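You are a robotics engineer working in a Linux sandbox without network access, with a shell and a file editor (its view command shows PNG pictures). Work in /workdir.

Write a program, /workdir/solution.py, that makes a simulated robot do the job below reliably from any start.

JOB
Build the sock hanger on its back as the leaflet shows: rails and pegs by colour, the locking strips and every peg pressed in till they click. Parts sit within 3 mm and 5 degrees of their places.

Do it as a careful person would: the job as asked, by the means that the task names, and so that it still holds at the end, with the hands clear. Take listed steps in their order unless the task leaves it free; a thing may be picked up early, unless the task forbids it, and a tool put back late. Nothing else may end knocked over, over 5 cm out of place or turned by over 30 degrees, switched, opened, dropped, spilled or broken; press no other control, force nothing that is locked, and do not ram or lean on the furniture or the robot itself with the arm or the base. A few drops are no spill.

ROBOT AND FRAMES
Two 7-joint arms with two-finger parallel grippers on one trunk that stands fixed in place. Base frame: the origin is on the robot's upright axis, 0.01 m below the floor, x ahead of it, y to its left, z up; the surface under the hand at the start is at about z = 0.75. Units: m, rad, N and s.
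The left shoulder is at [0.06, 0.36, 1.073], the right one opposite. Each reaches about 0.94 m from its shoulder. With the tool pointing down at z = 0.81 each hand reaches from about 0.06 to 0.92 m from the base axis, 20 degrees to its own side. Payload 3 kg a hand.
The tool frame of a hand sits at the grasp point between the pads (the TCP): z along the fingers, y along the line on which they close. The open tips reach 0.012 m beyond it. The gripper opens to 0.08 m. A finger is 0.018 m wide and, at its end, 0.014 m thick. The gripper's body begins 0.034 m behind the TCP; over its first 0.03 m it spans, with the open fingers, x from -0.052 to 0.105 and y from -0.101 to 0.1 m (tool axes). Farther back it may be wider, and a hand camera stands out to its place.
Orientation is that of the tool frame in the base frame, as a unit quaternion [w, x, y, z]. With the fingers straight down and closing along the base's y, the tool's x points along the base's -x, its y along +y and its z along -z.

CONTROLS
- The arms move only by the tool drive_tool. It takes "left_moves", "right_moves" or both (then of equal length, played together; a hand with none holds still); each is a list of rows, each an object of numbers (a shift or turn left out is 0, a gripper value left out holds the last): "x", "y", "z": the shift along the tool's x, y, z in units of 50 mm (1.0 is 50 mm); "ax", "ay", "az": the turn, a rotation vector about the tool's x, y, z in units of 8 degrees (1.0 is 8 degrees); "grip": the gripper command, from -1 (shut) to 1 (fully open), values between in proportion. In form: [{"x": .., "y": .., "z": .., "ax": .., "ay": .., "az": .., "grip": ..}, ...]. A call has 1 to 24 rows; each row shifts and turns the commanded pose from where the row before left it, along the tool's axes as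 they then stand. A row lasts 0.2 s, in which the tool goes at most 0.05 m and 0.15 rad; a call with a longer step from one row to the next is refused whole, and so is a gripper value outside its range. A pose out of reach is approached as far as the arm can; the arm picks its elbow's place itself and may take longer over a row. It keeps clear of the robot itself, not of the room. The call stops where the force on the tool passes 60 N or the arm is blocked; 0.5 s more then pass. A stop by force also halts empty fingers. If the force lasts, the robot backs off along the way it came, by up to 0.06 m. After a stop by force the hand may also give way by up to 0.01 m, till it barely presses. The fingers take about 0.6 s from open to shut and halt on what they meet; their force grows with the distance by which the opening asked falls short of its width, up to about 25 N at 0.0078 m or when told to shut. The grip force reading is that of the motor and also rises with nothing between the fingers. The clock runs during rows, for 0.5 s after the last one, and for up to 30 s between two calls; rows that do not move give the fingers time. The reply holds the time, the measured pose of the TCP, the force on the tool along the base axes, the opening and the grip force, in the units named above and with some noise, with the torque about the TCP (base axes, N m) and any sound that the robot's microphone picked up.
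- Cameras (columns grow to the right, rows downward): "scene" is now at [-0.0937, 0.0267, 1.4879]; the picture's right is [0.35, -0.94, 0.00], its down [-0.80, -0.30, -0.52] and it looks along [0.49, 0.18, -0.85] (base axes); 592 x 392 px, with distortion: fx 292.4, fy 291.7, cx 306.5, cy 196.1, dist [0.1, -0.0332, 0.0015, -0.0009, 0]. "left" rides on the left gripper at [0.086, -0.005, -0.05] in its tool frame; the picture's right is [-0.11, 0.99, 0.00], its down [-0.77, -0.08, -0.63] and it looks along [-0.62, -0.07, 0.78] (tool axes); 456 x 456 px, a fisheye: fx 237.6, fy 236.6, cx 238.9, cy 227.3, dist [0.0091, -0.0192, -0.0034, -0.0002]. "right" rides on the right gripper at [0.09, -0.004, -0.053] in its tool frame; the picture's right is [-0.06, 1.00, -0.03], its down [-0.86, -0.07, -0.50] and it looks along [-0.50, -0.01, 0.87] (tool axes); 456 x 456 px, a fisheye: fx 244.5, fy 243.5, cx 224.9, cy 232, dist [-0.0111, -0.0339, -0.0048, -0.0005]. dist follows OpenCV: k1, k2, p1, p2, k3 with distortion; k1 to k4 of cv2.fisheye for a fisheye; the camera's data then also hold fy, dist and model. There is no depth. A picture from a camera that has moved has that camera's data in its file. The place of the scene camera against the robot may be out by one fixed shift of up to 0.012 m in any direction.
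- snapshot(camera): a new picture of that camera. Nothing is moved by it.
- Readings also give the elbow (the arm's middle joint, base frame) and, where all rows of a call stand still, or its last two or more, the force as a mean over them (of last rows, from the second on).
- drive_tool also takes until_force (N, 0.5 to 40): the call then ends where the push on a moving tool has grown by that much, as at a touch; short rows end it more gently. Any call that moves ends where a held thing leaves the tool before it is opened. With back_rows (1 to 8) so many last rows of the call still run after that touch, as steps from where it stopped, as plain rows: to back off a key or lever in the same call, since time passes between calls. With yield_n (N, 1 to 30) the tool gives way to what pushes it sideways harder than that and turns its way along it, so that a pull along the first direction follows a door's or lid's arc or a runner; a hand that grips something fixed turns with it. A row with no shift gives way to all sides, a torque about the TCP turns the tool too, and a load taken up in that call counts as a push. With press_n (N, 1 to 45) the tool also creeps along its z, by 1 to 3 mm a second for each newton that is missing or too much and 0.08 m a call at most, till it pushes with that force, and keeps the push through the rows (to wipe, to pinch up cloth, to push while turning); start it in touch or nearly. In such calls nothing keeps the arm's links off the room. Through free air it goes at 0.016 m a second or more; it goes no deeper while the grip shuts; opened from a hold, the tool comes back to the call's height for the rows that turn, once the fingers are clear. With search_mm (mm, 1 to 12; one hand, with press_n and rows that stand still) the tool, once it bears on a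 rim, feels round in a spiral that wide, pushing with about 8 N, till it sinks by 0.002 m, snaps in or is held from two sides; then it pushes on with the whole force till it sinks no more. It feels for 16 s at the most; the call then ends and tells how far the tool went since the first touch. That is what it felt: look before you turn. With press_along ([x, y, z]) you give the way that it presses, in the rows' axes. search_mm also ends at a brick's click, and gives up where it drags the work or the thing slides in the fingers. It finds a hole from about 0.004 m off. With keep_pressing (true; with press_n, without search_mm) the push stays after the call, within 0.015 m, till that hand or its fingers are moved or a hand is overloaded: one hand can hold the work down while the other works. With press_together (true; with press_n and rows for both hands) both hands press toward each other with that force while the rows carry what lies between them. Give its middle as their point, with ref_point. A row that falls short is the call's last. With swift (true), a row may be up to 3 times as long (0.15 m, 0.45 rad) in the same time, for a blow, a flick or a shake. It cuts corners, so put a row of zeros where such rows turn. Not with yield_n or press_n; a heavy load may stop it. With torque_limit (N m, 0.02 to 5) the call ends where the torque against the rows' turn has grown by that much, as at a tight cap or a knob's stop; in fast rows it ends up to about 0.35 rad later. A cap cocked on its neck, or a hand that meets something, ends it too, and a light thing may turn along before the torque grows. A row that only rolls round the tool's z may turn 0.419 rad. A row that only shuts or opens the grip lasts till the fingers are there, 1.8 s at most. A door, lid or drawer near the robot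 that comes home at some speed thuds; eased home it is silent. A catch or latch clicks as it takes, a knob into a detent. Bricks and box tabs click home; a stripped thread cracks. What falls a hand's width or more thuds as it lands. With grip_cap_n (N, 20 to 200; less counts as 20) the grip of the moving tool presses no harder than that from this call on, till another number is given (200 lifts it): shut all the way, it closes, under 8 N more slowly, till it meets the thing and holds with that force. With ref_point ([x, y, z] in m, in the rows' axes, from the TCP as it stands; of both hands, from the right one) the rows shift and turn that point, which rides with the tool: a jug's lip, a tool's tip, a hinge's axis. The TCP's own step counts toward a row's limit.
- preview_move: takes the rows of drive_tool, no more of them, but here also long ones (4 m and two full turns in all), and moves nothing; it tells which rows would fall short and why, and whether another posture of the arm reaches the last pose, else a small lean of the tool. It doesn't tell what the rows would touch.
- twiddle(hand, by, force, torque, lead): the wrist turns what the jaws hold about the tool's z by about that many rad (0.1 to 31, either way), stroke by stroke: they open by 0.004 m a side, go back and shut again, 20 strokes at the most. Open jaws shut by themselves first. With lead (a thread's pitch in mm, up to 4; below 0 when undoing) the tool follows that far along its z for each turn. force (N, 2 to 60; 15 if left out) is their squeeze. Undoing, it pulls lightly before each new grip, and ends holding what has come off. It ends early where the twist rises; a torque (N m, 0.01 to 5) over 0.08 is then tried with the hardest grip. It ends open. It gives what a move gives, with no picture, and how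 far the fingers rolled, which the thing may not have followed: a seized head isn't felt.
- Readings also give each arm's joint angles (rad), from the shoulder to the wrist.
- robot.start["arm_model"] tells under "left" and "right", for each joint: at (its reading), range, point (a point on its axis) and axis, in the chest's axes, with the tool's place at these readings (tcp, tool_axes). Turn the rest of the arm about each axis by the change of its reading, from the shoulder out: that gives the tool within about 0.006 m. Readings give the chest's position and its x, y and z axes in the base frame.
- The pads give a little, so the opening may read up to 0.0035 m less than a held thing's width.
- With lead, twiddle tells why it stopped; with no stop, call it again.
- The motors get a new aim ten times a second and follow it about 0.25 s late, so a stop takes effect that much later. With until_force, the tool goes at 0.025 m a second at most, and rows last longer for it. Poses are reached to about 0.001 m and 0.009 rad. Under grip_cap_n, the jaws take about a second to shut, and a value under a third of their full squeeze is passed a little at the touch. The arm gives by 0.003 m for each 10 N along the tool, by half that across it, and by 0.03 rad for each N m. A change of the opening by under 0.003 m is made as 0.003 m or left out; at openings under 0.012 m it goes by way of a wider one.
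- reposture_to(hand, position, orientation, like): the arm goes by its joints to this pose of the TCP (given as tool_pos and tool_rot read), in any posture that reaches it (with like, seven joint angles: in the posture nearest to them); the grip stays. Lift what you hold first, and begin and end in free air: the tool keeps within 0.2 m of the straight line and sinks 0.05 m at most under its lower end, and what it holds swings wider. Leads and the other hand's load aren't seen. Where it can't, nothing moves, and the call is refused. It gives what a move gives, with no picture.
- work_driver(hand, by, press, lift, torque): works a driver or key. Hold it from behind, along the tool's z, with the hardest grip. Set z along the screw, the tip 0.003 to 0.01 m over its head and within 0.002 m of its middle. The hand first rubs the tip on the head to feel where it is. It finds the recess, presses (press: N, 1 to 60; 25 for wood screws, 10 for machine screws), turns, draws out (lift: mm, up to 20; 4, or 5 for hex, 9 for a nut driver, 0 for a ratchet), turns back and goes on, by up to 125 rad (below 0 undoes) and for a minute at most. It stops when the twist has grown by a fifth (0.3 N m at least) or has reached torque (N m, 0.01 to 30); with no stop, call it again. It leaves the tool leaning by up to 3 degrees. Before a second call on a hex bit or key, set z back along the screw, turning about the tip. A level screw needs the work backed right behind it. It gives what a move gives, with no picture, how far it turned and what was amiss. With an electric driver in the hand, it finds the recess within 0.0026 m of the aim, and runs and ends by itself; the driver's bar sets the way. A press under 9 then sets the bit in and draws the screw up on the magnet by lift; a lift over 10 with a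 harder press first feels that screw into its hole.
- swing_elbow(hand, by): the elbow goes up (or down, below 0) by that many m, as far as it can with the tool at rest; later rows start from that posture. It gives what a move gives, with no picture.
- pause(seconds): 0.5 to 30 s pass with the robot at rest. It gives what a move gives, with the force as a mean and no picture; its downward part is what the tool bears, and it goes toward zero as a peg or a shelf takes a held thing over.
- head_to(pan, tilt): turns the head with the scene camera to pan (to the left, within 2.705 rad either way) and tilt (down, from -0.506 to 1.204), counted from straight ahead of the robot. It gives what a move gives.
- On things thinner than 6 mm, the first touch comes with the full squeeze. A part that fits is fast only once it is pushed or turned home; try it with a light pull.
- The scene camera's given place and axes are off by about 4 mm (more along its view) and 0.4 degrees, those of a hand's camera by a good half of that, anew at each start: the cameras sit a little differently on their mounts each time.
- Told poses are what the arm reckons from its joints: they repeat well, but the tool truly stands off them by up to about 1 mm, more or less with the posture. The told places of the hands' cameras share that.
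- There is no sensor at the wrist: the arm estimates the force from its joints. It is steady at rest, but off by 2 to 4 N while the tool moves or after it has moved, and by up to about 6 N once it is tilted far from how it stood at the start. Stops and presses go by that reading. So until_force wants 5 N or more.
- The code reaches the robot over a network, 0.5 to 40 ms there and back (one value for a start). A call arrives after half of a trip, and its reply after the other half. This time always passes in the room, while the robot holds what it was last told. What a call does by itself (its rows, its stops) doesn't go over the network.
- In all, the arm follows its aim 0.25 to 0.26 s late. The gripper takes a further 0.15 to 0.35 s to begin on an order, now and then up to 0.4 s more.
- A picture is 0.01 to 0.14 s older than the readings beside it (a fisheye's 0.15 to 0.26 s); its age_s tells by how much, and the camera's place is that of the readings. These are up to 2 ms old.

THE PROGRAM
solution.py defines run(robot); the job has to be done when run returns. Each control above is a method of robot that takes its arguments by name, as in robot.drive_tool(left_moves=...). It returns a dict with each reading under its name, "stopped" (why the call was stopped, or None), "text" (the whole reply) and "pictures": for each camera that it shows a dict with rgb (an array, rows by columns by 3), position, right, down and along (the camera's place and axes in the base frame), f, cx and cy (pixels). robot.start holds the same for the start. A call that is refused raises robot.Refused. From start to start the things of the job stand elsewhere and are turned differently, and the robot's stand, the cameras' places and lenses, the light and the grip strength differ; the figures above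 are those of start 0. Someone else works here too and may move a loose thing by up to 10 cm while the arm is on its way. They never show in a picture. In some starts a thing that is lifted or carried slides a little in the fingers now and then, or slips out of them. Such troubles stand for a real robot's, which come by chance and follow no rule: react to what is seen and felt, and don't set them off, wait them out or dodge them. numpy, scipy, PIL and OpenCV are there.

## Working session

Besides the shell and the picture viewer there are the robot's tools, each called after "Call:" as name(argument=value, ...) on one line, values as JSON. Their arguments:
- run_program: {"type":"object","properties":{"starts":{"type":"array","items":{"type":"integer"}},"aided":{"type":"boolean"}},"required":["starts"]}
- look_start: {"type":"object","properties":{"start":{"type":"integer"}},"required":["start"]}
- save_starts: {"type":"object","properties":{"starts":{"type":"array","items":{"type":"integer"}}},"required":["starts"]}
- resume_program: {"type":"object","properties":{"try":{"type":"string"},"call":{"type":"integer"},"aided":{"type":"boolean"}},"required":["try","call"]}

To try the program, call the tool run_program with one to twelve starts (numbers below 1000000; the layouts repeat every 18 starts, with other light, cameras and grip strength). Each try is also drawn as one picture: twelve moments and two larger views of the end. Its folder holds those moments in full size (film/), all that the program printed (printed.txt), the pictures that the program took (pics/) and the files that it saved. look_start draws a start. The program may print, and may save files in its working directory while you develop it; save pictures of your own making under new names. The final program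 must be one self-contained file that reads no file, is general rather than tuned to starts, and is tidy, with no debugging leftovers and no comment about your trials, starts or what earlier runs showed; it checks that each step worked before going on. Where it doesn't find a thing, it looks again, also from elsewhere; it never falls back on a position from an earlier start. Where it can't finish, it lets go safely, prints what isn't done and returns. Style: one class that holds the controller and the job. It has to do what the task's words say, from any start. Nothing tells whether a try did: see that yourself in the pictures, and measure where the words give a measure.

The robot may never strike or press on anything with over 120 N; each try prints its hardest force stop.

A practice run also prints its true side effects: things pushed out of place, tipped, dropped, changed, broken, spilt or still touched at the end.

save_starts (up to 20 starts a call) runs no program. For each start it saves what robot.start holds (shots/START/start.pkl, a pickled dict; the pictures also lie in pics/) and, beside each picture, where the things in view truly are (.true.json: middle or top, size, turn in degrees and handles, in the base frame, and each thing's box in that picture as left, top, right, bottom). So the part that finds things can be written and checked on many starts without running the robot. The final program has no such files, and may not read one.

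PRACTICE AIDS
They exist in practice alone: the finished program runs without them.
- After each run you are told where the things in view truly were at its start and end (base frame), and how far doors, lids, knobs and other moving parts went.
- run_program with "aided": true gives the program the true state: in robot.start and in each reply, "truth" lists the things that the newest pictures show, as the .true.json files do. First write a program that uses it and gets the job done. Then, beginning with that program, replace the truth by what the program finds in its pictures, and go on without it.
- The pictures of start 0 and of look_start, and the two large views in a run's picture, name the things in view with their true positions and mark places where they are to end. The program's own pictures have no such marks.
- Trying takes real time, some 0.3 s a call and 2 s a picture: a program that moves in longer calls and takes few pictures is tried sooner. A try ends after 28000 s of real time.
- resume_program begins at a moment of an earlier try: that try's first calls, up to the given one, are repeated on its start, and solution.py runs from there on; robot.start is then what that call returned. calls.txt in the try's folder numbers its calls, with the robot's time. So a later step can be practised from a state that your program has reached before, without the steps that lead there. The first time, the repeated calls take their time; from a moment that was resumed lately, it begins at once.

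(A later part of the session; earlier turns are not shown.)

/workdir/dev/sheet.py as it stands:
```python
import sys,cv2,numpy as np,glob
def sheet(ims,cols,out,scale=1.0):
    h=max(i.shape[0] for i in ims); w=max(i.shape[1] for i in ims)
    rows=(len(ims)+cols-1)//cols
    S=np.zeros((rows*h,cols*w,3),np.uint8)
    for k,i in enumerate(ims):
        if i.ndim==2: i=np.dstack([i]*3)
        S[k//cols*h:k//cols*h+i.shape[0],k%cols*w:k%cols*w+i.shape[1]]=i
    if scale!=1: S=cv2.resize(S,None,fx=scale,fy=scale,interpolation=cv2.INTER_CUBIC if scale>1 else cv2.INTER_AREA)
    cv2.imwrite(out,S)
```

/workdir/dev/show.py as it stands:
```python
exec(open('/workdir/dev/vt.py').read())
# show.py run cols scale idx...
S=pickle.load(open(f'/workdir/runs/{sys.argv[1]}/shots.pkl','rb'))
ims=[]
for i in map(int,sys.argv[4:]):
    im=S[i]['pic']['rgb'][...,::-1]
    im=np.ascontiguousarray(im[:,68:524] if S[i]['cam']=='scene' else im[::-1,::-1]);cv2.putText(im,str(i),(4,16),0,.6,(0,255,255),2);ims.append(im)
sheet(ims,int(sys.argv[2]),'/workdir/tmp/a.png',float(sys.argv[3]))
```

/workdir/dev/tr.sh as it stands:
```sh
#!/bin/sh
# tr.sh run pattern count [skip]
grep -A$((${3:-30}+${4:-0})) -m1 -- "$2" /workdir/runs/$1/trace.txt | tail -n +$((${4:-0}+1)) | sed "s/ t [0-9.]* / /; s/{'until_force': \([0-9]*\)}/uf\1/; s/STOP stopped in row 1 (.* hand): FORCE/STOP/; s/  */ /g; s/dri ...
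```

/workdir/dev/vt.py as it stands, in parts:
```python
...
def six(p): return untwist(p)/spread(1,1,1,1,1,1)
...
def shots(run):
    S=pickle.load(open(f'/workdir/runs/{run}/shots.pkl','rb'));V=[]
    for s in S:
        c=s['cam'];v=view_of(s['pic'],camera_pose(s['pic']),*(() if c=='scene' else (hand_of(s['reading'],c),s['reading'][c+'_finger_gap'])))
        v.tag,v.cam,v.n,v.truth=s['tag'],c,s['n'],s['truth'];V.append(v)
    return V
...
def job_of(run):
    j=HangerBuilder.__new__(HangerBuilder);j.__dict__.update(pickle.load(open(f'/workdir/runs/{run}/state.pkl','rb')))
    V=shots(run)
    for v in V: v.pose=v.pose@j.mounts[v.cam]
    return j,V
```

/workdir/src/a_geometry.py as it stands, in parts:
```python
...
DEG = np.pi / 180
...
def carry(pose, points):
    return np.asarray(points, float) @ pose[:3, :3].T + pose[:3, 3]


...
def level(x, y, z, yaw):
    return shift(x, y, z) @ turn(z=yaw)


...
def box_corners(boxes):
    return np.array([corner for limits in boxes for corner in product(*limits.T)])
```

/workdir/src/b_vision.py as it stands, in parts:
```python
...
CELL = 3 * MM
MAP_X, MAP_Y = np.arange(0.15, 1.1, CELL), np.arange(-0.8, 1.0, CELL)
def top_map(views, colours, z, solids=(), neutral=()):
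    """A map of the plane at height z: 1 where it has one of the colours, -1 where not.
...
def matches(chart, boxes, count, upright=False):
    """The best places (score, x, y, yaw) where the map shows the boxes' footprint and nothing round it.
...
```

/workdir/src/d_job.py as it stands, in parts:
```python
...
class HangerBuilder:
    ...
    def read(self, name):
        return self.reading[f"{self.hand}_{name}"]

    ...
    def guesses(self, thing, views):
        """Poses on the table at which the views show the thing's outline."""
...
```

Call:
run_program(starts=[36,44,38,48,51,52], aided=true)

```text
start 36: the program ran to its end; ended at 196 s after 102 calls; force stops 0; side effects: none; picture: runs/020_start36/film.png
truly, at the start (base frame, m): hanger frame middle [0.444, 0.271, 0.764], turned -76.0 degrees; blue rail middle [0.283, 0.266, 0.757], turned 6.0 degrees; yellow rail middle [0.416, 0.62, 0.757], turned -85.0 degrees; green rail middle [0.394, 0.782, 0.757], turned 108.0 degrees; pink rail middle [0.311, 0.467, 0.757], turned -82.0 degrees; blue swivel peg middle [0.411, -0.103, 0.795], turned 29.0 degrees; blue swivel peg middle [0.468, -0.09, 0.795], turned 70.0 degrees; blue swivel peg middle [0.514, -0.025, 0.795], turned -180.0 degrees; yellow swivel peg middle [0.537, -0.13, 0.795], turned 77.0 degrees; yellow swivel peg middle [0.388, 0.001, 0.795], turned 52.0 degrees; yellow swivel peg middle [0.445, 0.014, 0.795], turned -91.0 degrees; green swivel peg middle [0.502, 0.027, 0.795], turned 25.0 degrees; green swivel peg middle [0.456, -0.038, 0.795], turned 104.0 degrees; green swivel peg middle [0.525, -0.077, 0.795], turned -5.0 degrees; pink swivel peg middle [0.399, -0.051, 0.795], turned -169.0 degrees;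 pink swivel peg middle [0.422, -0.155, 0.795], turned 166.0 degrees
truly, at the end (base frame, m): hanger frame middle [0.445, 0.273, 0.764], turned -76.0 degrees; blue rail middle [0.283, 0.266, 0.757], turned 6.0 degrees; yellow rail middle [0.435, 0.311, 0.765], turned -76.0 degrees; pink rail middle [0.311, 0.467, 0.757], turned -82.0 degrees; blue swivel peg middle [0.411, -0.103, 0.795], turned 29.0 degrees; blue swivel peg middle [0.468, -0.09, 0.795], turned 70.0 degrees; blue swivel peg middle [0.514, -0.025, 0.795], turned -180.0 degrees; yellow swivel peg middle [0.537, -0.13, 0.795], turned 77.0 degrees; yellow swivel peg middle [0.388, 0.001, 0.795], turned 52.0 degrees; yellow swivel peg middle [0.445, 0.014, 0.795], turned -91.0 degrees; green swivel peg middle [0.502, 0.027, 0.795], turned 25.0 degrees; green swivel peg middle [0.456, -0.038, 0.795], turned 104.0 degrees; green swivel peg middle [0.525, -0.077, 0.795], turned -5.0 degrees; pink swivel peg middle [0.399, -0.051, 0.795], turned -169.0 degrees; pink swivel peg middle [0.422, -0.155, 0.795], turned 166.0 degrees; pink swivel peg middle [0.479, -0.142, 0.795], turned -130.0 degrees
s1.064 G28  yRl^^^. gR(search green rail@84) tilts 
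 "solution.py", line 951, in take
    self.search(part.base or part, views)
    ~~~~~~~~~~~^^^^^^^^^^^^^^^^^^^^^^^^^^
  File "solution.py", line 1215, in search
    return super().search(thing, views)
           ~~~~~~~~~~~~~~^^^^^^^^^^^^^^
  File "solution.py", line 778, in search
    raise RuntimeError(f"the {thing.name} is nowhere to be seen")
RuntimeError: the green rail is nowhere to be seen

start 44: the program ran to its end; ended at 988 s after 765 calls; force stops 1, the hardest at 92 N; side effects: sa pink peg2 is still touched; picture: runs/020_start44/film.png
truly, at the start (base frame, m): hanger frame middle [0.572, -0.08, 0.753], turned 78.0 degrees; blue rail middle [0.724, 0.249, 0.746], turned -120.0 degrees; yellow rail middle [0.589, 0.139, 0.746], turned -88.0 degrees; green rail middle [0.716, 0.392, 0.746], turned -157.0 degrees; pink rail middle [0.684, 0.218, 0.746], turned -120.0 degrees; blue swivel peg middle [0.545, -0.337, 0.781], turned -115.0 degrees; blue swivel peg middle [0.475, -0.426, 0.781], turned -90.0 degrees; blue swivel peg middle [0.591, -0.394, 0.781], turned -109.0 degrees; yellow swivel peg middle [0.552, -0.288, 0.781], turned -168.0 degrees; yellow swivel peg middle [0.583, -0.443, 0.781], turned -76.0 degrees; yellow swivel peg middle [0.599, -0.345, 0.781], turned 65.0 degrees; green swivel peg middle [0.537, -0.386, 0.781], turned -144.0 degrees; green swivel peg middle [0.606, -0.296, 0.781], turned -136.0 degrees; green swivel peg middle [0.498, -0.279, 0.781], turned -143.0 degrees; pink swivel peg middle [0.491, -0.328, 0.781], turned 129.0 degrees; pink swivel peg middle [0.483, -0.377, 0.781], turned 103.0 degrees
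truly, at the end (base frame, m): hanger frame middle [0.591, -0.035, 0.753], turned 75.0 degrees; blue rail middle [0.562, -0.138, 0.754], turned -105.0 degrees; yellow rail middle [0.581, -0.069, 0.754], turned -105.0 degrees; green rail middle [0.599, 0.0, 0.754], turned -105.0 degrees; pink rail middle [0.618, 0.069, 0.754], turned -105.0 degrees; blue swivel peg middle [0.512, -0.125, 0.787], turned -105.0 degrees; blue swivel peg middle [0.562, -0.138, 0.787], turned -105.0 degrees; blue swivel peg middle [0.612, -0.151, 0.787], turned -105.0 degrees; yellow swivel peg middle [0.531, -0.056, 0.787], turned 75.0 degrees; yellow swivel peg middle [0.581, -0.069, 0.787], turned -105.0 degrees; yellow swivel peg middle [0.63, -0.083, 0.787], turned 75.0 degrees; green swivel peg middle [0.549, 0.013, 0.787], turned -105.0 degrees; green swivel peg middle [0.599, 0.0, 0.787], turned -105.0 degrees; green swivel peg middle [0.649, -0.014, 0.787], turned -105.0 degrees; pink swivel peg middle [0.568, 0.082, 0.787], turned 75.0 degrees; pink swivel peg middle [0.617, 0.069, 0.787], turned 74.0 degrees
s0.991 G65  yRl. gRl. pRl. bRl[c12]{slid@114 -1 -3 t1}{slid@115 1 5 t4}^^^^^(h 1 3 p-4){slid@153 1 4 t4}^^. oSl! oSl! bPr(h 0 -2 p2).! bPr! bPr! yPr(h -0 -1 p2).! yPr(h -1 -1 p3).! yPr(h 1 -2 p3)! gPr(h -0 -2 p-2).(h -0 -0 p-2)! gPr(h -1 -2 p-3).! gPr(h -1 -1 p-6)! pPr(h 0 -2 p3)..! pPr(h 1 -0 p-4).! pPr(search white frame@543)(h -1 -6 p6)^^^^^(h 0 4 p-10){slid@636 5 4 t0}{slid@637 2 2 t0}{slid@638 2 3 t0}{slid@641 1 2 t0}{slid@643 0 3 t3}.{slid@645 -1 -17 t3}(search white frame@647)..(h -1 -6 p-1).......... tilts 2,
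irect_plan(*choice).cost))
    ~~~~~~~~~~~~^^^^^^^^^^^^^^^^^^^^^^^^^^^^^^^^^^^^^^^^^^^^^^^^^^^^^^^^^^^^^^^^^^^^^^^^^^^^^^^^^^^^^^^^^^^^^^^^^^^^^^
  File "solution.py", line 1193, in install
    super().install(part, seats)
    ~~~~~~~~~~~~~~~^^^^^^^^^^^^^
  File "solution.py", line 1071, in install
    raise RuntimeError(f"the {part.name} won't go home")
RuntimeError: the pink peg 5 won't go home

start 38: the program ran to its end; ended at 689 s after 469 calls; force stops 0; side effects: none; picture: runs/020_start38/film.png
truly, at the start (base frame, m): hanger frame middle [0.671, 0.154, 0.753], turned 88.0 degrees; blue rail middle [0.62, 0.418, 0.747], turned 109.0 degrees; yellow rail middle [0.831, 0.146, 0.747], turned 2.0 degrees; green rail middle [0.594, 0.489, 0.747], turned -84.0 degrees; pink rail middle [0.504, 0.189, 0.747], turned -166.0 degrees; blue swivel peg middle [0.566, -0.205, 0.783], turned -54.0 degrees; blue swivel peg middle [0.536, -0.246, 0.783], turned 131.0 degrees; blue swivel peg middle [0.641, -0.197, 0.783], turned -123.0 degrees; yellow swivel peg middle [0.491, -0.213, 0.783], turned -73.0 degrees; yellow swivel peg middle [0.521, -0.172, 0.783], turned -57.0 degrees; yellow swivel peg middle [0.596, -0.164, 0.783], turned 164.0 degrees; green swivel peg middle [0.551, -0.131, 0.783], turned 67.0 degrees; green swivel peg middle [0.581, -0.09, 0.783], turned -88.0 degrees; green swivel peg middle [0.625, -0.123, 0.783], turned 30.0 degrees; pink swivel peg middle [0.67, -0.156, 0.783], turned 117.0 degrees; pink swivel peg middle [0.611, -0.237, 0.783], turned -11.0 degrees
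truly, at the end (base frame, m): hanger frame middle [0.663, 0.154, 0.753], turned 88.0 degrees; blue rail middle [0.659, 0.044, 0.755], turned 88.0 degrees; yellow rail middle [0.661, 0.117, 0.755], turned 88.0 degrees; green rail middle [0.665, 0.19, 0.755], turned -92.0 degrees; pink rail middle [0.667, 0.263, 0.755], turned -92.0 degrees; blue swivel peg middle [0.712, 0.042, 0.789], turned -92.0 degrees; blue swivel peg middle [0.659, 0.044, 0.789], turned -92.0 degrees; blue swivel peg middle [0.607, 0.046, 0.79], turned -92.0 degrees; yellow swivel peg middle [0.714, 0.115, 0.789], turned -93.0 degrees; yellow swivel peg middle [0.661, 0.117, 0.789], turned -93.0 degrees; yellow swivel peg middle [0.608, 0.119, 0.789], turned -93.0 degrees; green swivel peg middle [0.612, 0.192, 0.788], turned 88.0 degrees; green swivel peg middle [0.664, 0.19, 0.789], turned -92.0 degrees; green swivel peg middle [0.717, 0.187, 0.789], turned 87.0 degrees; pink swivel peg middle [0.614, 0.265, 0.789], turned 88.0 degrees; pink swivel peg middle [0.667, 0.263, 0.789], turned 87.0 degrees
s1.008 G24  gRl. bRl. pRl. yRl. oSl! oSl! bPl(h 1 -2 p2)! bPl(h -1 -2 p-2)! bPr! yPr(h -1 -1 p3)..l(h 3 -3 p-2)! yPl(h 0 -2 p-2).! yPl(h 1 -2 p1)! gPl(h 1 -3 p2)! gPl(h 0 -2 p3)! gPl(h -3 0 p3)! pPl(h 0 -2 p4)..(h 0 1 p-3)! pPl(h 1 -1 p-2)! pPl! tilts

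start 48: the program ran to its end; ended at 455 s after 312 calls; force stops 0; side effects: none; picture: runs/020_start48/film.png
truly, at the start (base frame, m): hanger frame middle [0.658, 0.047, 0.757], turned -71.0 degrees; blue rail middle [0.655, 0.238, 0.75], turned -75.0 degrees; yellow rail middle [0.68, 0.299, 0.75], turned 96.0 degrees; green rail middle [0.711, 0.43, 0.75], turned 79.0 degrees; pink rail middle [0.817, 0.111, 0.75], turned 32.0 degrees; blue swivel peg middle [0.642, -0.332, 0.788], turned 132.0 degrees; blue swivel peg middle [0.7, -0.34, 0.788], turned 172.0 degrees; blue swivel peg middle [0.78, -0.191, 0.788], turned 143.0 degrees; yellow swivel peg middle [0.715, -0.235, 0.788], turned 96.0 degrees; yellow swivel peg middle [0.657, -0.227, 0.788], turned -114.0 degrees; yellow swivel peg middle [0.765, -0.296, 0.788], turned 74.0 degrees; green swivel peg middle [0.649, -0.28, 0.788], turned -84.0 degrees; green swivel peg middle [0.773, -0.244, 0.788], turned -103.0 degrees; green swivel peg middle [0.665, -0.175, 0.788], turned -15.0 degrees; pink swivel peg middle [0.707, -0.288, 0.788], turned 41.0 degrees; pink swivel peg middle [0.722, -0.183, 0.788], turned -71.0 degrees
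truly, at the end (base frame, m): hanger frame middle [0.659, 0.052, 0.757], turned -71.0 degrees; blue rail middle [0.621, 0.16, 0.759], turned -71.0 degrees; yellow rail middle [0.647, 0.088, 0.759], turned 109.0 degrees; green rail middle [0.671, 0.016, 0.759], turned 109.0 degrees; pink rail middle [0.696, -0.057, 0.759], turned 109.0 degrees; blue swivel peg middle [0.618, 0.118, 0.758], turned -96.0 degrees; blue swivel peg middle [0.7, -0.34, 0.788], turned 172.0 degrees; blue swivel peg middle [0.78, -0.191, 0.788], turned 143.0 degrees; yellow swivel peg middle [0.715, -0.235, 0.788], turned 96.0 degrees; yellow swivel peg middle [0.657, -0.227, 0.788], turned -114.0 degrees; yellow swivel peg middle [0.765, -0.296, 0.788], turned 74.0 degrees; green swivel peg middle [0.649, -0.28, 0.788], turned -84.0 degrees; green swivel peg middle [0.773, -0.244, 0.788], turned -103.0 degrees; green swivel peg middle [0.665, -0.175, 0.788], turned -15.0 degrees; pink swivel peg middle [0.707, -0.288, 0.788], turned 41.0 degrees; pink swivel peg middle [0.722, -0.183, 0.788], turned -71.0 degrees
s1.059 G32  yRl. gRl. bRl^^^. pRl. oS(search orange strip 2@142)?l! oSl! bPr.(h 2 -1 p-2){slid@212 -2 14 t3}.???????????? tilts 82,
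irect_plan(*choice).cost))
    ~~~~~~~~~~~~^^^^^^^^^^^^^^^^^^^^^^^^^^^^^^^^^^^^^^^^^^^^^^^^^^^^^^^^^^^^^^^^^^^^^^^^^^^^^^^^^^^^^^^^^^^^^^^^^^^^^^
  File "solution.py", line 1193, in install
    super().install(part, seats)
    ~~~~~~~~~~~~~~~^^^^^^^^^^^^^
  File "solution.py", line 1071, in install
    raise RuntimeError(f"the {part.name} won't go home")
RuntimeError: the blue peg 1 won't go home

start 51: the program ran to its end; ended at 637 s after 478 calls; force stops 0; side effects: sa yellow peg2 is still touched; picture: runs/020_start51/film.png
truly, at the start (base frame, m): hanger frame middle [0.599, 0.264, 0.751], turned -88.0 degrees; blue rail middle [0.555, 0.451, 0.744], turned 82.0 degrees; yellow rail middle [0.437, 0.174, 0.744], turned 12.0 degrees; green rail middle [0.527, 0.569, 0.744], turned 102.0 degrees; pink rail middle [0.445, 0.489, 0.744], turned -68.0 degrees; blue swivel peg middle [0.66, -0.132, 0.779], turned 6.0 degrees; blue swivel peg middle [0.553, -0.153, 0.779], turned -180.0 degrees; blue swivel peg middle [0.65, -0.084, 0.779], turned -179.0 degrees; yellow swivel peg middle [0.578, 0.002, 0.779], turned -81.0 degrees; yellow swivel peg middle [0.544, -0.105, 0.779], turned 42.0 degrees; yellow swivel peg middle [0.606, -0.142, 0.779], turned 43.0 degrees; green swivel peg middle [0.534, -0.057, 0.779], turned -168.0 degrees; green swivel peg middle [0.64, -0.036, 0.779], turned -129.0 degrees; green swivel peg middle [0.525, -0.008, 0.779], turned -135.0 degrees; pink swivel peg middle [0.631, 0.013, 0.779], turned -67.0 degrees; pink swivel peg middle [0.587, -0.046, 0.779], turned -11.0 degrees
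truly, at the end (base frame, m): hanger frame middle [0.61, 0.262, 0.751], turned -88.0 degrees; blue rail middle [0.607, 0.369, 0.752], turned 92.0 degrees; yellow rail middle [0.61, 0.297, 0.752], turned 92.0 degrees; green rail middle [0.612, 0.227, 0.752], turned 92.0 degrees; pink rail middle [0.613, 0.156, 0.752], turned -88.0 degrees; blue swivel peg middle [0.658, 0.37, 0.785], turned 91.0 degrees; blue swivel peg middle [0.607, 0.369, 0.785], turned -88.0 degrees; blue swivel peg middle [0.556, 0.367, 0.785], turned -88.0 degrees; yellow swivel peg middle [0.578, 0.002, 0.779], turned -81.0 degrees; yellow swivel peg middle [0.544, -0.105, 0.779], turned 42.0 degrees; yellow swivel peg middle [0.612, 0.297, 0.809], turned 91.0 degrees; green swivel peg middle [0.534, -0.057, 0.779], turned -168.0 degrees; green swivel peg middle [0.64, -0.036, 0.779], turned -129.0 degrees; green swivel peg middle [0.525, -0.008, 0.779], turned -135.0 degrees; pink swivel peg middle [0.631, 0.013, 0.779], turned -67.0 degrees; pink swivel peg middle [0.587, -0.046, 0.779], turned -11.0 degrees
s0.981 G35  gRl. yRl. bRl. pRl^^. oSl! oSl! bPl.(h 0 -2 p-3).! bPl(h -0 -2 p-2)! bPl(h 0 -1 p-2)! yPl(h -1 -2 p-3)..{slid@279 2 1 t1}(h 6 2 p-5){slid@292 0 5 t8}.{slid@309 0 3 t8}.{slid@326 -0 3 t9}.(h 4 2 p-2){slid@341 1 3 t12}.(h -5 1 p2){slid@357 -1 3 t13}.(h -1 2 p2)....(h -0 1 p4)..(h 1 1 p-3). tilts 12,
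ect_plan(*choice).cost))
    ~~~~~~~~~~~~^^^^^^^^^^^^^^^^^^^^^^^^^^^^^^^^^^^^^^^^^^^^^^^^^^^^^^^^^^^^^^^^^^^^^^^^^^^^^^^^^^^^^^^^^^^^^^^^^^^^^^
  File "solution.py", line 1193, in install
    super().install(part, seats)
    ~~~~~~~~~~~~~~~^^^^^^^^^^^^^
  File "solution.py", line 1071, in install
    raise RuntimeError(f"the {part.name} won't go home")
RuntimeError: the yellow peg 5 won't go home

start 52: the program ran to its end; ended at 1217 s after 1075 calls; force stops 3, the hardest at 89 N; side effects: sa green peg0 is still touched; picture: runs/020_start52/film.png
truly, at the start (base frame, m): hanger frame middle [0.484, 0.161, 0.762], turned -81.0 degrees; blue rail middle [0.484, 0.542, 0.755], turned -79.0 degrees; yellow rail middle [0.468, 0.372, 0.755], turned -104.0 degrees; green rail middle [0.42, 0.454, 0.755], turned -93.0 degrees; pink rail middle [0.458, 0.685, 0.755], turned -151.0 degrees; blue swivel peg middle [0.573, -0.063, 0.792], turned 113.0 degrees; blue swivel peg middle [0.466, -0.107, 0.792], turned -100.0 degrees; blue swivel peg middle [0.525, -0.252, 0.792], turned 26.0 degrees; yellow swivel peg middle [0.612, -0.16, 0.792], turned -133.0 degrees; yellow swivel peg middle [0.486, -0.155, 0.792], turned 94.0 degrees; yellow swivel peg middle [0.519, -0.085, 0.792], turned -46.0 degrees; green swivel peg middle [0.539, -0.133, 0.792], turned 32.0 degrees; green swivel peg middle [0.578, -0.23, 0.792], turned -140.0 degrees; green swivel peg middle [0.505, -0.203, 0.792], turned -30.0 degrees; pink swivel peg middle [0.631, -0.208, 0.792], turned -70.0 degrees; pink swivel peg middle [0.559, -0.182, 0.792], turned -24.0 degrees
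truly, at the end (base frame, m): hanger frame middle [0.513, 0.154, 0.762], turned -81.0 degrees; blue rail middle [0.494, 0.265, 0.763], turned -81.0 degrees; yellow rail middle [0.506, 0.191, 0.763], turned -81.0 degrees; green rail middle [0.519, 0.117, 0.763], turned -81.0 degrees; pink rail middle [0.531, 0.043, 0.763], turned 99.0 degrees; blue swivel peg middle [0.441, 0.256, 0.798], turned 99.0 degrees; blue swivel peg middle [0.494, 0.265, 0.798], turned -81.0 degrees; blue swivel peg middle [0.548, 0.274, 0.799], turned 99.0 degrees; yellow swivel peg middle [0.453, 0.182, 0.798], turned -81.0 degrees; yellow swivel peg middle [0.506, 0.191, 0.798], turned 100.0 degrees; yellow swivel peg middle [0.56, 0.199, 0.799], turned 101.0 degrees; green swivel peg middle [0.584, 0.129, 0.814], turned 99.0 degrees; green swivel peg middle [0.578, -0.23, 0.792], turned -140.0 degrees; green swivel peg middle [0.505, -0.203, 0.792], turned -30.0 degrees; pink swivel peg middle [0.632, -0.209, 0.792], turned -70.0 degrees; pink swivel peg middle [0.559, -0.182, 0.792], turned -24.0 degrees
s1.041 G57  yRl. gRl. bRl. pRl. oSl! oSl! bPl(h 1 -2 p-5)! bPl! bPl! yPl(h 1 -1 p-3)..! yPl(h -0 -1 p-2)! yPl(h -0 -1 p-2)! gPl(h 7 -1 p-16){slid@305 -6 -1 t28}^^^^^(h -3 3 p12)^^^^^^^^^^^^^^^^^^^{slid@602 2 0 t23}^^^^^^^^^^^^^^^^(h 3 6 p2)^^^^^^^^^^(h 3 5 p1)^^^^^(h 4 6 p1){slid@1020 2 1 t30}^^^^^(h 4 9 p2) tilts 34,
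    ~~~~~~~~~~~~~~~^^^^^^^^^^^^^
  File "solution.py", line 1053, in install
    inside = self.insert(part, plan, FIRM_PUSH if firm else LIGHT_PUSH)
  File "solution.py", line 1022, in insert
    self.travel(above)
    ~~~~~~~~~~~^^^^^^^
  File "solution.py", line 709, in travel
    raise RuntimeError(f"the {self.hand} arm was stopped on its way")
RuntimeError: the left arm was stopped on its way
```

```bash
cd /workdir; sh dev/tr.sh 020_start36 "== green rail" 45; echo; sh dev/tr.sh 020_start52 "== green peg" 34
```

```text
== green rail
-- take green rail left 0.11 [ 0. 0. 15.19 0. 0. 0. ] gap 35.0 to white frame [ 0. -38.3 8.51 0. 0. 0. ]
83 l 17 [0.3938, 0.7819, 0.8132] yaw 17.9 lean -0.0 -0.2 F [-0.3, -1.9, 0.3] gap 0.0347 0.1 
84 snapshot left #26 take green rail
 fit green rail 1 v 1 at [393.5 781.6 750. ] 18.0 d [ 0. 0. 0. -0. -0. 0.] sup 0.00 share 0.00 n 160
-- search green rail
85 l 12 [0.3836, 0.8488, 0.8994] yaw 56.7 lean 0.1 0.1 F [0.8, -1.3, 1.2] gap 0.08 0.1 
86 snapshot left #27 take green rail
 fit green rail 1 v 2 at [381.2 840.6 749. ] 18.1 d [-5.07 -4.83 -0.32 0.02 0.07 -4.41] sup 0.29 share 0.34 n 301
87 l 20 [0.4522, 0.2722, 0.9707] yaw -12.9 lean -0.1 -0.2 F [-0.4, -0.4, -0.9] gap 0.08 0.1 
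88 snapshot left #28 take green rail
89 snapshot scene #29 take green rail
 fit green rail 1 v 3 at [381.2 840.6 749. ] 18.1 d [-5.07 -4.83 -0.32 0.02 0.07 -4.41] sup 0.29 share 0.34 n 301
90 l 14 [0.5529, -0.06, 0.8984] yaw -40.2 lean 0.0 0.3 F [0.2, -2.3, -0.6] gap 0.08 0.0 
91 snapshot left #30 take green rail
 fit green rail 1 v 4 at [381.2 840.6 749. ] 18.1 d [-5.07 -4.83 -0.32 0.02 0.07 -4.41] sup 0.29 share 0.34 n 301
 fit green rail 1 v 4 at [528. -41. 749.4] 102.5 d [0. 0. 0. 0. 0. 0.] sup 0.00 share 0.00 n 10
92 l 21 [0.4549, 0.5291, 0.9678] yaw 23.0 lean 0.1 -0.0 F [-0.5, -1.0, 0.9] gap 0.08 0.0 
93 snapshot left #31 take green rail
94 snapshot scene #32 take green rail
 fit green rail 1 v 5 at [378.1 846.9 749.8] 26.4 d [-5.45 2.16 0.41 0.01 -0.09 3.94] sup 0.10 share 0.14 n 411
 fit green rail 1 v 5 at [528. -41. 749.4] 102.5 d [0. 0. 0. 0. 0. 0.] sup 0.00 share 0.00 n 10
95 l 12 [0.4511, 0.7813, 0.9683] yaw 47.2 lean -0.3 -0.0 F [1.1, -1.8, 0.5] gap 0.08 0.1 
96 snapshot left #33 take green rail
97 snapshot scene #34 take green rail
 fit green rail 1 v 6 at [379.1 849.2 751.5] 27.1 d [-0.79 2.85 2.19 0. -0.09 2.15] sup 0.02 share 0.15 n 568
 fit green rail 1 v 6 at [528. -41. 749.4] 102.5 d [0. 0. 0. 0. 0. 0.] sup 0.00 share 0.00 n 10
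98 l 24 [0.4506, 0.0166, 0.9709] yaw -41.2 lean -0.1 -0.1 F [-0.4, -1.9, -1.2] gap 0.08 0.1 
99 l 1 [0.4507, 0.0167, 0.971] yaw -41.2 lean -0.1 -0.1 F [-0.3, -2.0, -1.1] gap 0.08 0.0 
100 snapshot left #35 take green rail
101 snapshot scene #36 take green rail
 fit green rail 1 v 7 at [379.1 849.2 751.5] 27.1 d [-0.79 2.85 2.19 0. -0.09 2.15] sup 0.02 share 0.15 n 568
102 snapshot scene #37 take green rail

== green peg 7
-- take green peg 7 left 0.08 [ 0. 0. 54.68 0. 0. 180. ] gap 30.5 to green rail [54.13 0. 4.79 0. 0. 0. ]
295 l 15 [0.5403, -0.1338, 0.8619] yaw -59.0 lean 0.3 0.0 F [-0.5, 2.1, 1.1] gap 0.0304 0.0 {'stops so far': '2, the hardest at 70 N'}
296 snapshot left #53 take green peg 7
 fit wood block 7 v 1 at [ 549.3 -158.6 749.8] 22.3 d [ 0.3 -0.93 -0.06 0.12 0.03 -0.02] sup 0.81 share 0.88 n 119
297 l 2 [0.5396, -0.1348, 0.85] yaw -59.3 lean 0.0 -0.0 F [-1.2, 0.7, -0.3] gap 0.0304 0.0 {'stops so far': '2, the hardest at 70 N'}
298 l 1 uf12 [0.5393, -0.1347, 0.8113] yaw -59.3 lean 0.0 -0.0 F [-1.3, 0.7, -0.6] gap 0.0304 0.0 {'stops so far': '2, the hardest at 70 N'}
299 l 1 {'grip_cap_n': 25} [0.5393, -0.1347, 0.8114] yaw -59.3 lean 0.0 -0.0 F [-1.3, 0.6, -0.6] gap 0.0126 22.9 {'stops so far': '2, the hardest at 70 N'}
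300 l 3 [0.5392, -0.1345, 0.8274] yaw -59.3 lean 0.0 -0.0 F [-2.2, 0.9, -0.7] gap 0.0126 22.5 {'stops so far': '2, the hardest at 70 N'}
 true-believed [ 1.8 0.5 -1.1] tilt 0 / 0.1
301 l 1 {'grip_cap_n': 200} [0.5392, -0.1345, 0.8273] yaw -59.3 lean 0.0 -0.0 F [-2.0, 1.0, -0.3] gap 0.0126 55.8 {'stops so far': '2, the hardest at 70 N'}
 true-believed [ 1.8 0.5 -1. ] tilt 0 / 0.1
302 l 14 [0.5469, 0.1503, 0.8671] yaw 8.1 lean 0.1 -0.1 F [0.3, -0.3, 0.4] gap 0.0126 56.7 {'stops so far': '2, the hardest at 70 N'}
 true-believed [ 0.9 0.4 -1.8] tilt 0 / 0.1
303 snapshot left #54 line green peg 7
 fit green peg 1 v 1 at [546.9 150. 812.7] -171.6 d [ 0.01 0.59 -0.01 0.09 0. 0.28] sup 0.00 share 0.57 n 110
 fit green peg 1 v 1 at [540. 149.1 811.5] -171.4 d [ 6.98 0.53 -1.22 0.02 -15.71 0.46] sup 0.50 share 0.71 n 94
 fit white frame 13 v 1 at [490.6 161.5 748.8] 8.5 d [-0.1 -0.29 0.29 -0.05 0.06 -0.11] sup 0.75 share 0.81 n 627
 fit green rail 1 v 1 at [495.6 124.1 757.7] 8.3 d [ 0.27 -0.14 -0.07 -0. 0.02 0.05] sup 0.64 share 0.77 n 137
 hold changed [ 6.98 0.53 -1.22 0.02 -15.71 0.46]
304 l 8 [0.5406, 0.1301, 0.831] yaw 7.8 lean -0.2 -15.4 F [1.6, 0.6, 1.0] gap 0.0126 56.3 {'stops so far': '2, the hardest at 70 N'}
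 true-believed [ 4.7 -0.8 0.4] tilt 15 / 0.5
305 l 1 uf7 [0.541, 0.1317, 0.8249] yaw 7.9 lean -0.3 -15.4 F [0.1, 0.5, 0.8] gap 0.0122 56.3 STOP {'stops so far': '2, the hardest at 70 N'}
 true-believed [11.1 -1.2 -2.6] tilt 28 / 0.5
306 l 2 [0.5409, 0.1308, 0.8245] yaw 7.9 lean -0.1 -16.0 F [-0.3, 2.5, 5.6] gap 0.0122 55.9 {'stops so far': '2, the hardest at 70 N'}
 true-believed [11.2 -1. -3.1] tilt 28 / 0.3
307 l 2 [0.5411, 0.1307, 0.8244] yaw 8.0 lean -0.1 -15.8 F [-1.9, 4.2, 12.4] gap 0.0122 55.9 {'stops so far': '2, the hardest at 70 N'}
 true-believed [11.3 -1.1 -3.1] tilt 28 / 0.2
308 l 2 [0.541, 0.1306, 0.8243] yaw 8.0 lean -0.1 -15.8 F [-4.0, 5.0, 17.6] gap 0.0122 56.2 {'stops so far': '2, the hardest at 70 N'}
 true-believed [11.2 -1.2 -3. ] tilt 29 / 0.2
309 l 2 [0.5405, 0.1307, 0.824] yaw 7.5 lean -0.3 -15.6 F [-5.9, 2.9, 21.8] gap 0.012 55.9 {'stops so far': '2, the hardest at 70 N'}
 true-believed [10.7 -1.1 -2.7] tilt 29 / 0.4
310 l 2 [0.5395, 0.1299, 0.8235] yaw 7.6 lean 0.2 -15.7 F [-10.5, 3.7, 29.6] gap 0.012 56.0 {'stops so far': '2, the hardest at 70 N'}
 true-believed [10.6 -1.7 -2.2] tilt 30 / 0.2
311 l 2 [0.5399, 0.1303, 0.8235] yaw 8.0 lean -0.1 -15.3 F [-17.1, 1.9, 35.8] gap 0.012 55.8 {'stops so far': '2, the hardest at 70 N'}
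```

View /workdir/runs/020_start36/film.png

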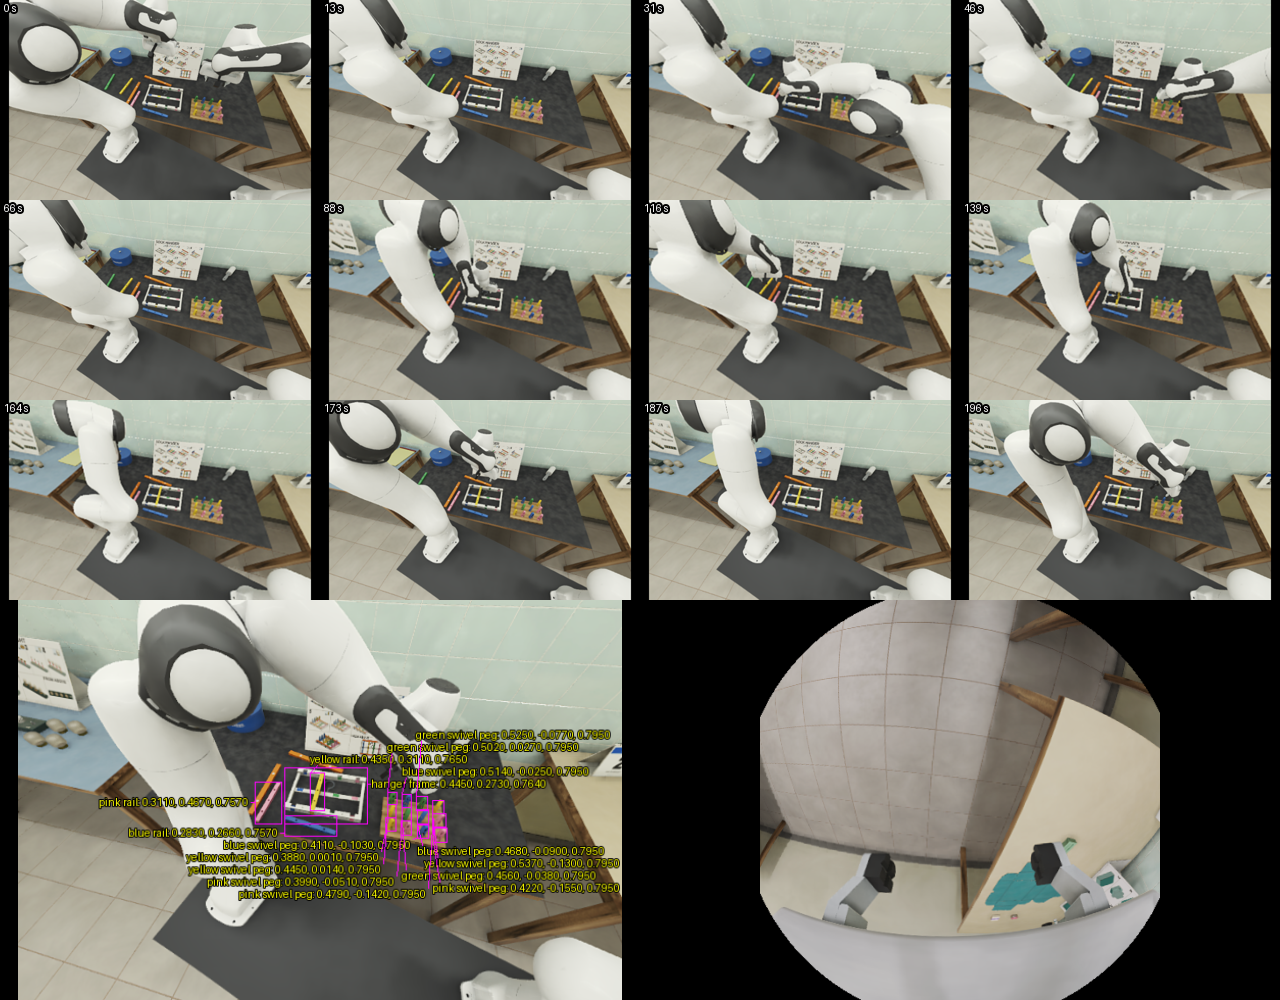

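```bash
cd /workdir && python3 - <<'EOF'
exec(open('/workdir/dev/vt.py').read())
S=pickle.load(open('runs/020_start36/shots.pkl','rb'))
for i,s in enumerate(S):
    for t in s['truth']:
        if t['name']=='green rail' and i>17: print(i,s['n'],s['cam'],t['centre'],t['yaw'],t['tilt'],s['pic'].get('age_s'))
EOF
python3 dev/show.py 020_start36 4 0.9 26 27 31 33; grep -n "STOP" runs/020_start52/trace.txt | grep -v "FORCE" | cut -c1-400 | head; grep -n "STOP" runs/020_start44/trace.txt | grep -v "FORCE" | cut -c1-400 | head
```

```text
18 40 left [0.394, 0.782, 0.757] 108.0 0 0.217
19 42 left [0.394, 0.782, 0.757] 108.0 0 0.215
20 44 left [0.394, 0.782, 0.757] 108.0 0 0.201
21 46 left [0.394, 0.782, 0.757] 108.0 0 0.201
22 48 left [0.394, 0.782, 0.757] 108.0 0 0.215
23 50 left [0.394, 0.782, 0.757] 108.0 0 0.198
24 56 left [0.394, 0.782, 0.757] 108.0 0 0.204
25 82 left [0.394, 0.782, 0.757] 108.0 0 0.214
26 84 left [0.378, 0.859, 0.757] 108.0 0 0.227
27 86 left [0.378, 0.859, 0.757] 108.0 0 0.205
28 88 left [0.378, 0.859, 0.757] 108.0 0 0.207
29 89 scene [0.378, 0.859, 0.757] 108.0 0 0.039
30 91 left [0.378, 0.859, 0.757] 108.0 0 0.216
31 93 left [0.378, 0.859, 0.757] 108.0 0 0.206
32 94 scene [0.378, 0.859, 0.757] 108.0 0 0.047
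33 96 left [0.378, 0.859, 0.757] 108.0 0 0.212
34 97 scene [0.378, 0.859, 0.757] 108.0 0 0.021
162:58 drive l 1 {'until_force': 7} t 134.4 [0.4781, 0.1984, 0.7721] yaw 9.1 lean -0.6 -0.1 F [-0.5, 0.1, -0.3] gap 0.0158 56.1 STOP stopped in row 1 (left hand): the force on the tool passed its limit at 60 N (the readings are from after the stop) {'stops so far': '1, the hardest at 60 N'}
592:270 drive l 2  t 413.5 [0.5314, 0.2069, 0.817] yaw 9.5 lean -0.2 -1.9 F [-0.2, -1.0, 1.9] gap 0.0126 56.2 STOP stopped in row 2 (left hand): the force on the tool passed its limit at 70 N (the readings are from after the stop) {'heard': 'snap', 'stops so far': '2, the hardest at 70 N'}
2310:1074 drive l 7  t 1217.1 [0.5878, 0.1294, 0.8311] yaw 8.6 lean -0.5 2.1 F [-0.4, 0.1, 1.2] gap 0.0115 56.2 STOP stopped in row 5 (left hand): the force on the tool passed its limit at 89 N (the readings are from after the stop) {'stops so far': '3, the hardest at 89 N'}
1079:497 drive r 2  t 696.5 [0.5297, 0.0337, 0.8043] yaw -11.5 lean -0.2 -1.2 F [-0.5, 0.6, 4.9] gap 0.0118 65.0 STOP stopped in row 2 (right hand): the force on the tool passed its limit at 92 N (the readings are from after the stop) {'heard': 'snap', 'stops so far': '1, the hardest at 92 N'}
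```

View /workdir/tmp/a.png

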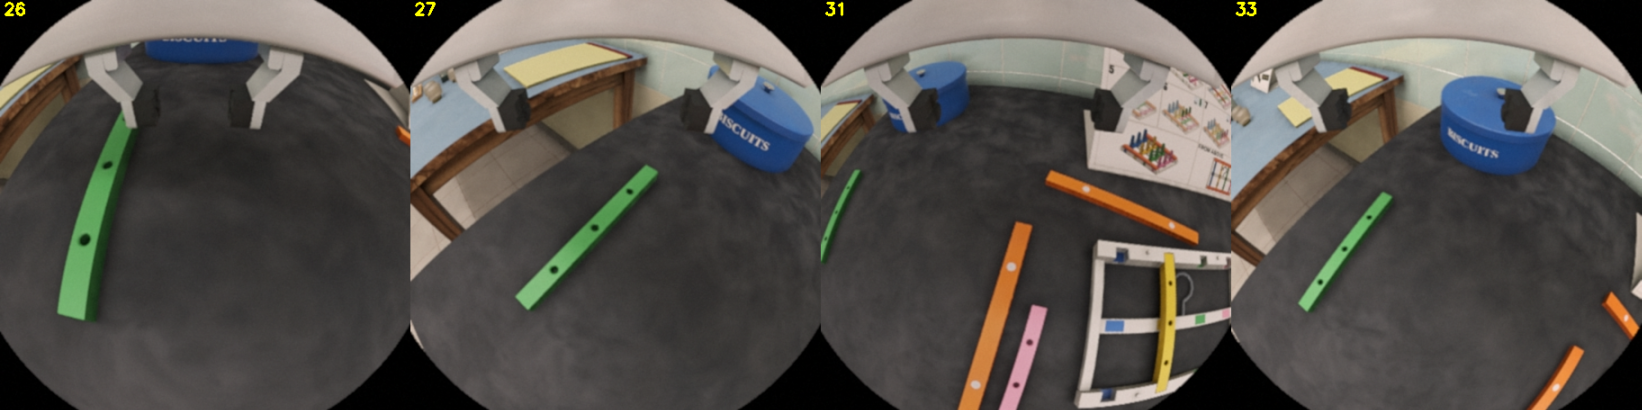

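```bash
cd /workdir && cat > tmp/l8.py <<'EOF'
exec(open('/workdir/dev/vt.py').read())
j,V=job_of('020_start36');r=j.rails[2];ims=[]
T=level(.378,.859,j.table,18*DEG)
for W in ([V[26]],[V[27]],V[26:28],[V[33]]):
    c=top_map(W,['green'],j.table+.0095)
    print([six(inv(T)@p) for p in j.guesses(r,W)],matches(c,r.shape.boxes*j.scale,2))
    im=np.dstack([np.uint8((c+1)*127)]*3)
    for q in carry(T,box_corners(r.shape.boxes*j.scale)): im[int(round((q[0]-MAP_X[0])/CELL)),int(round((q[1]-MAP_Y[0])/CELL))]=(0,0,255)
    ims.append(im[20:140,490:])
sheet(ims,4,'tmp/a.png',3)
EOF
python3 tmp/l8.py
```

```text
[array([ -5.56, -17.12,   0.  ,   0.  ,   0.  ,   2.  ]), array([-115.62,  -16.06,    0.  ,    0.  ,    0.  ,   -3.  ])] [(np.float64(0.7855005264282227), np.float64(0.3780000000000002), np.float64(0.8410000000000013), np.float64(0.3490658503988659)), (np.float64(0.363416463136673), np.float64(0.27300000000000013), np.float64(0.8080000000000014), np.float64(0.2617993877991494))]
[array([ 0. ,  0. ,  0. ,  0. ,  0. , -0.5]), array([110.06,  -1.06,   0.  ,   0.  ,   0.  ,  -0.5 ]), array([-109.13,    3.92,    0.  ,    0.  ,    0.  ,   -3.  ])] [(np.float64(0.998733401298523), np.float64(0.3780000000000002), np.float64(0.8590000000000015), np.float64(0.30543261909900765)), (np.float64(0.4033083915710449), np.float64(0.4830000000000003), np.float64(0.8920000000000015), np.float64(0.30543261909900765))]
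[array([  2.  , -13.27,   0.  ,   0.  ,   0.  ,   4.5 ])] [(np.float64(0.6386898756027222), np.float64(0.38400000000000023), np.float64(0.8470000000000015), np.float64(0.39269908169872414)), (np.float64(0.2994661033153534), np.float64(0.7860000000000006), np.float64(0.7210000000000012), np.float64(0.2617993877991494))]
[array([-2.85,  0.93,  0.  ,  0.  ,  0.  , -0.5 ]), array([107.21,  -0.13,   0.  ,   0.  ,   0.  ,  -0.5 ])] [(np.float64(0.9858872294425964), np.float64(0.3750000000000002), np.float64(0.8590000000000015), np.float64(0.30543261909900765)), (np.float64(0.4205154478549957), np.float64(0.4800000000000003), np.float64(0.8920000000000015), np.float64(0.30543261909900765))]
```

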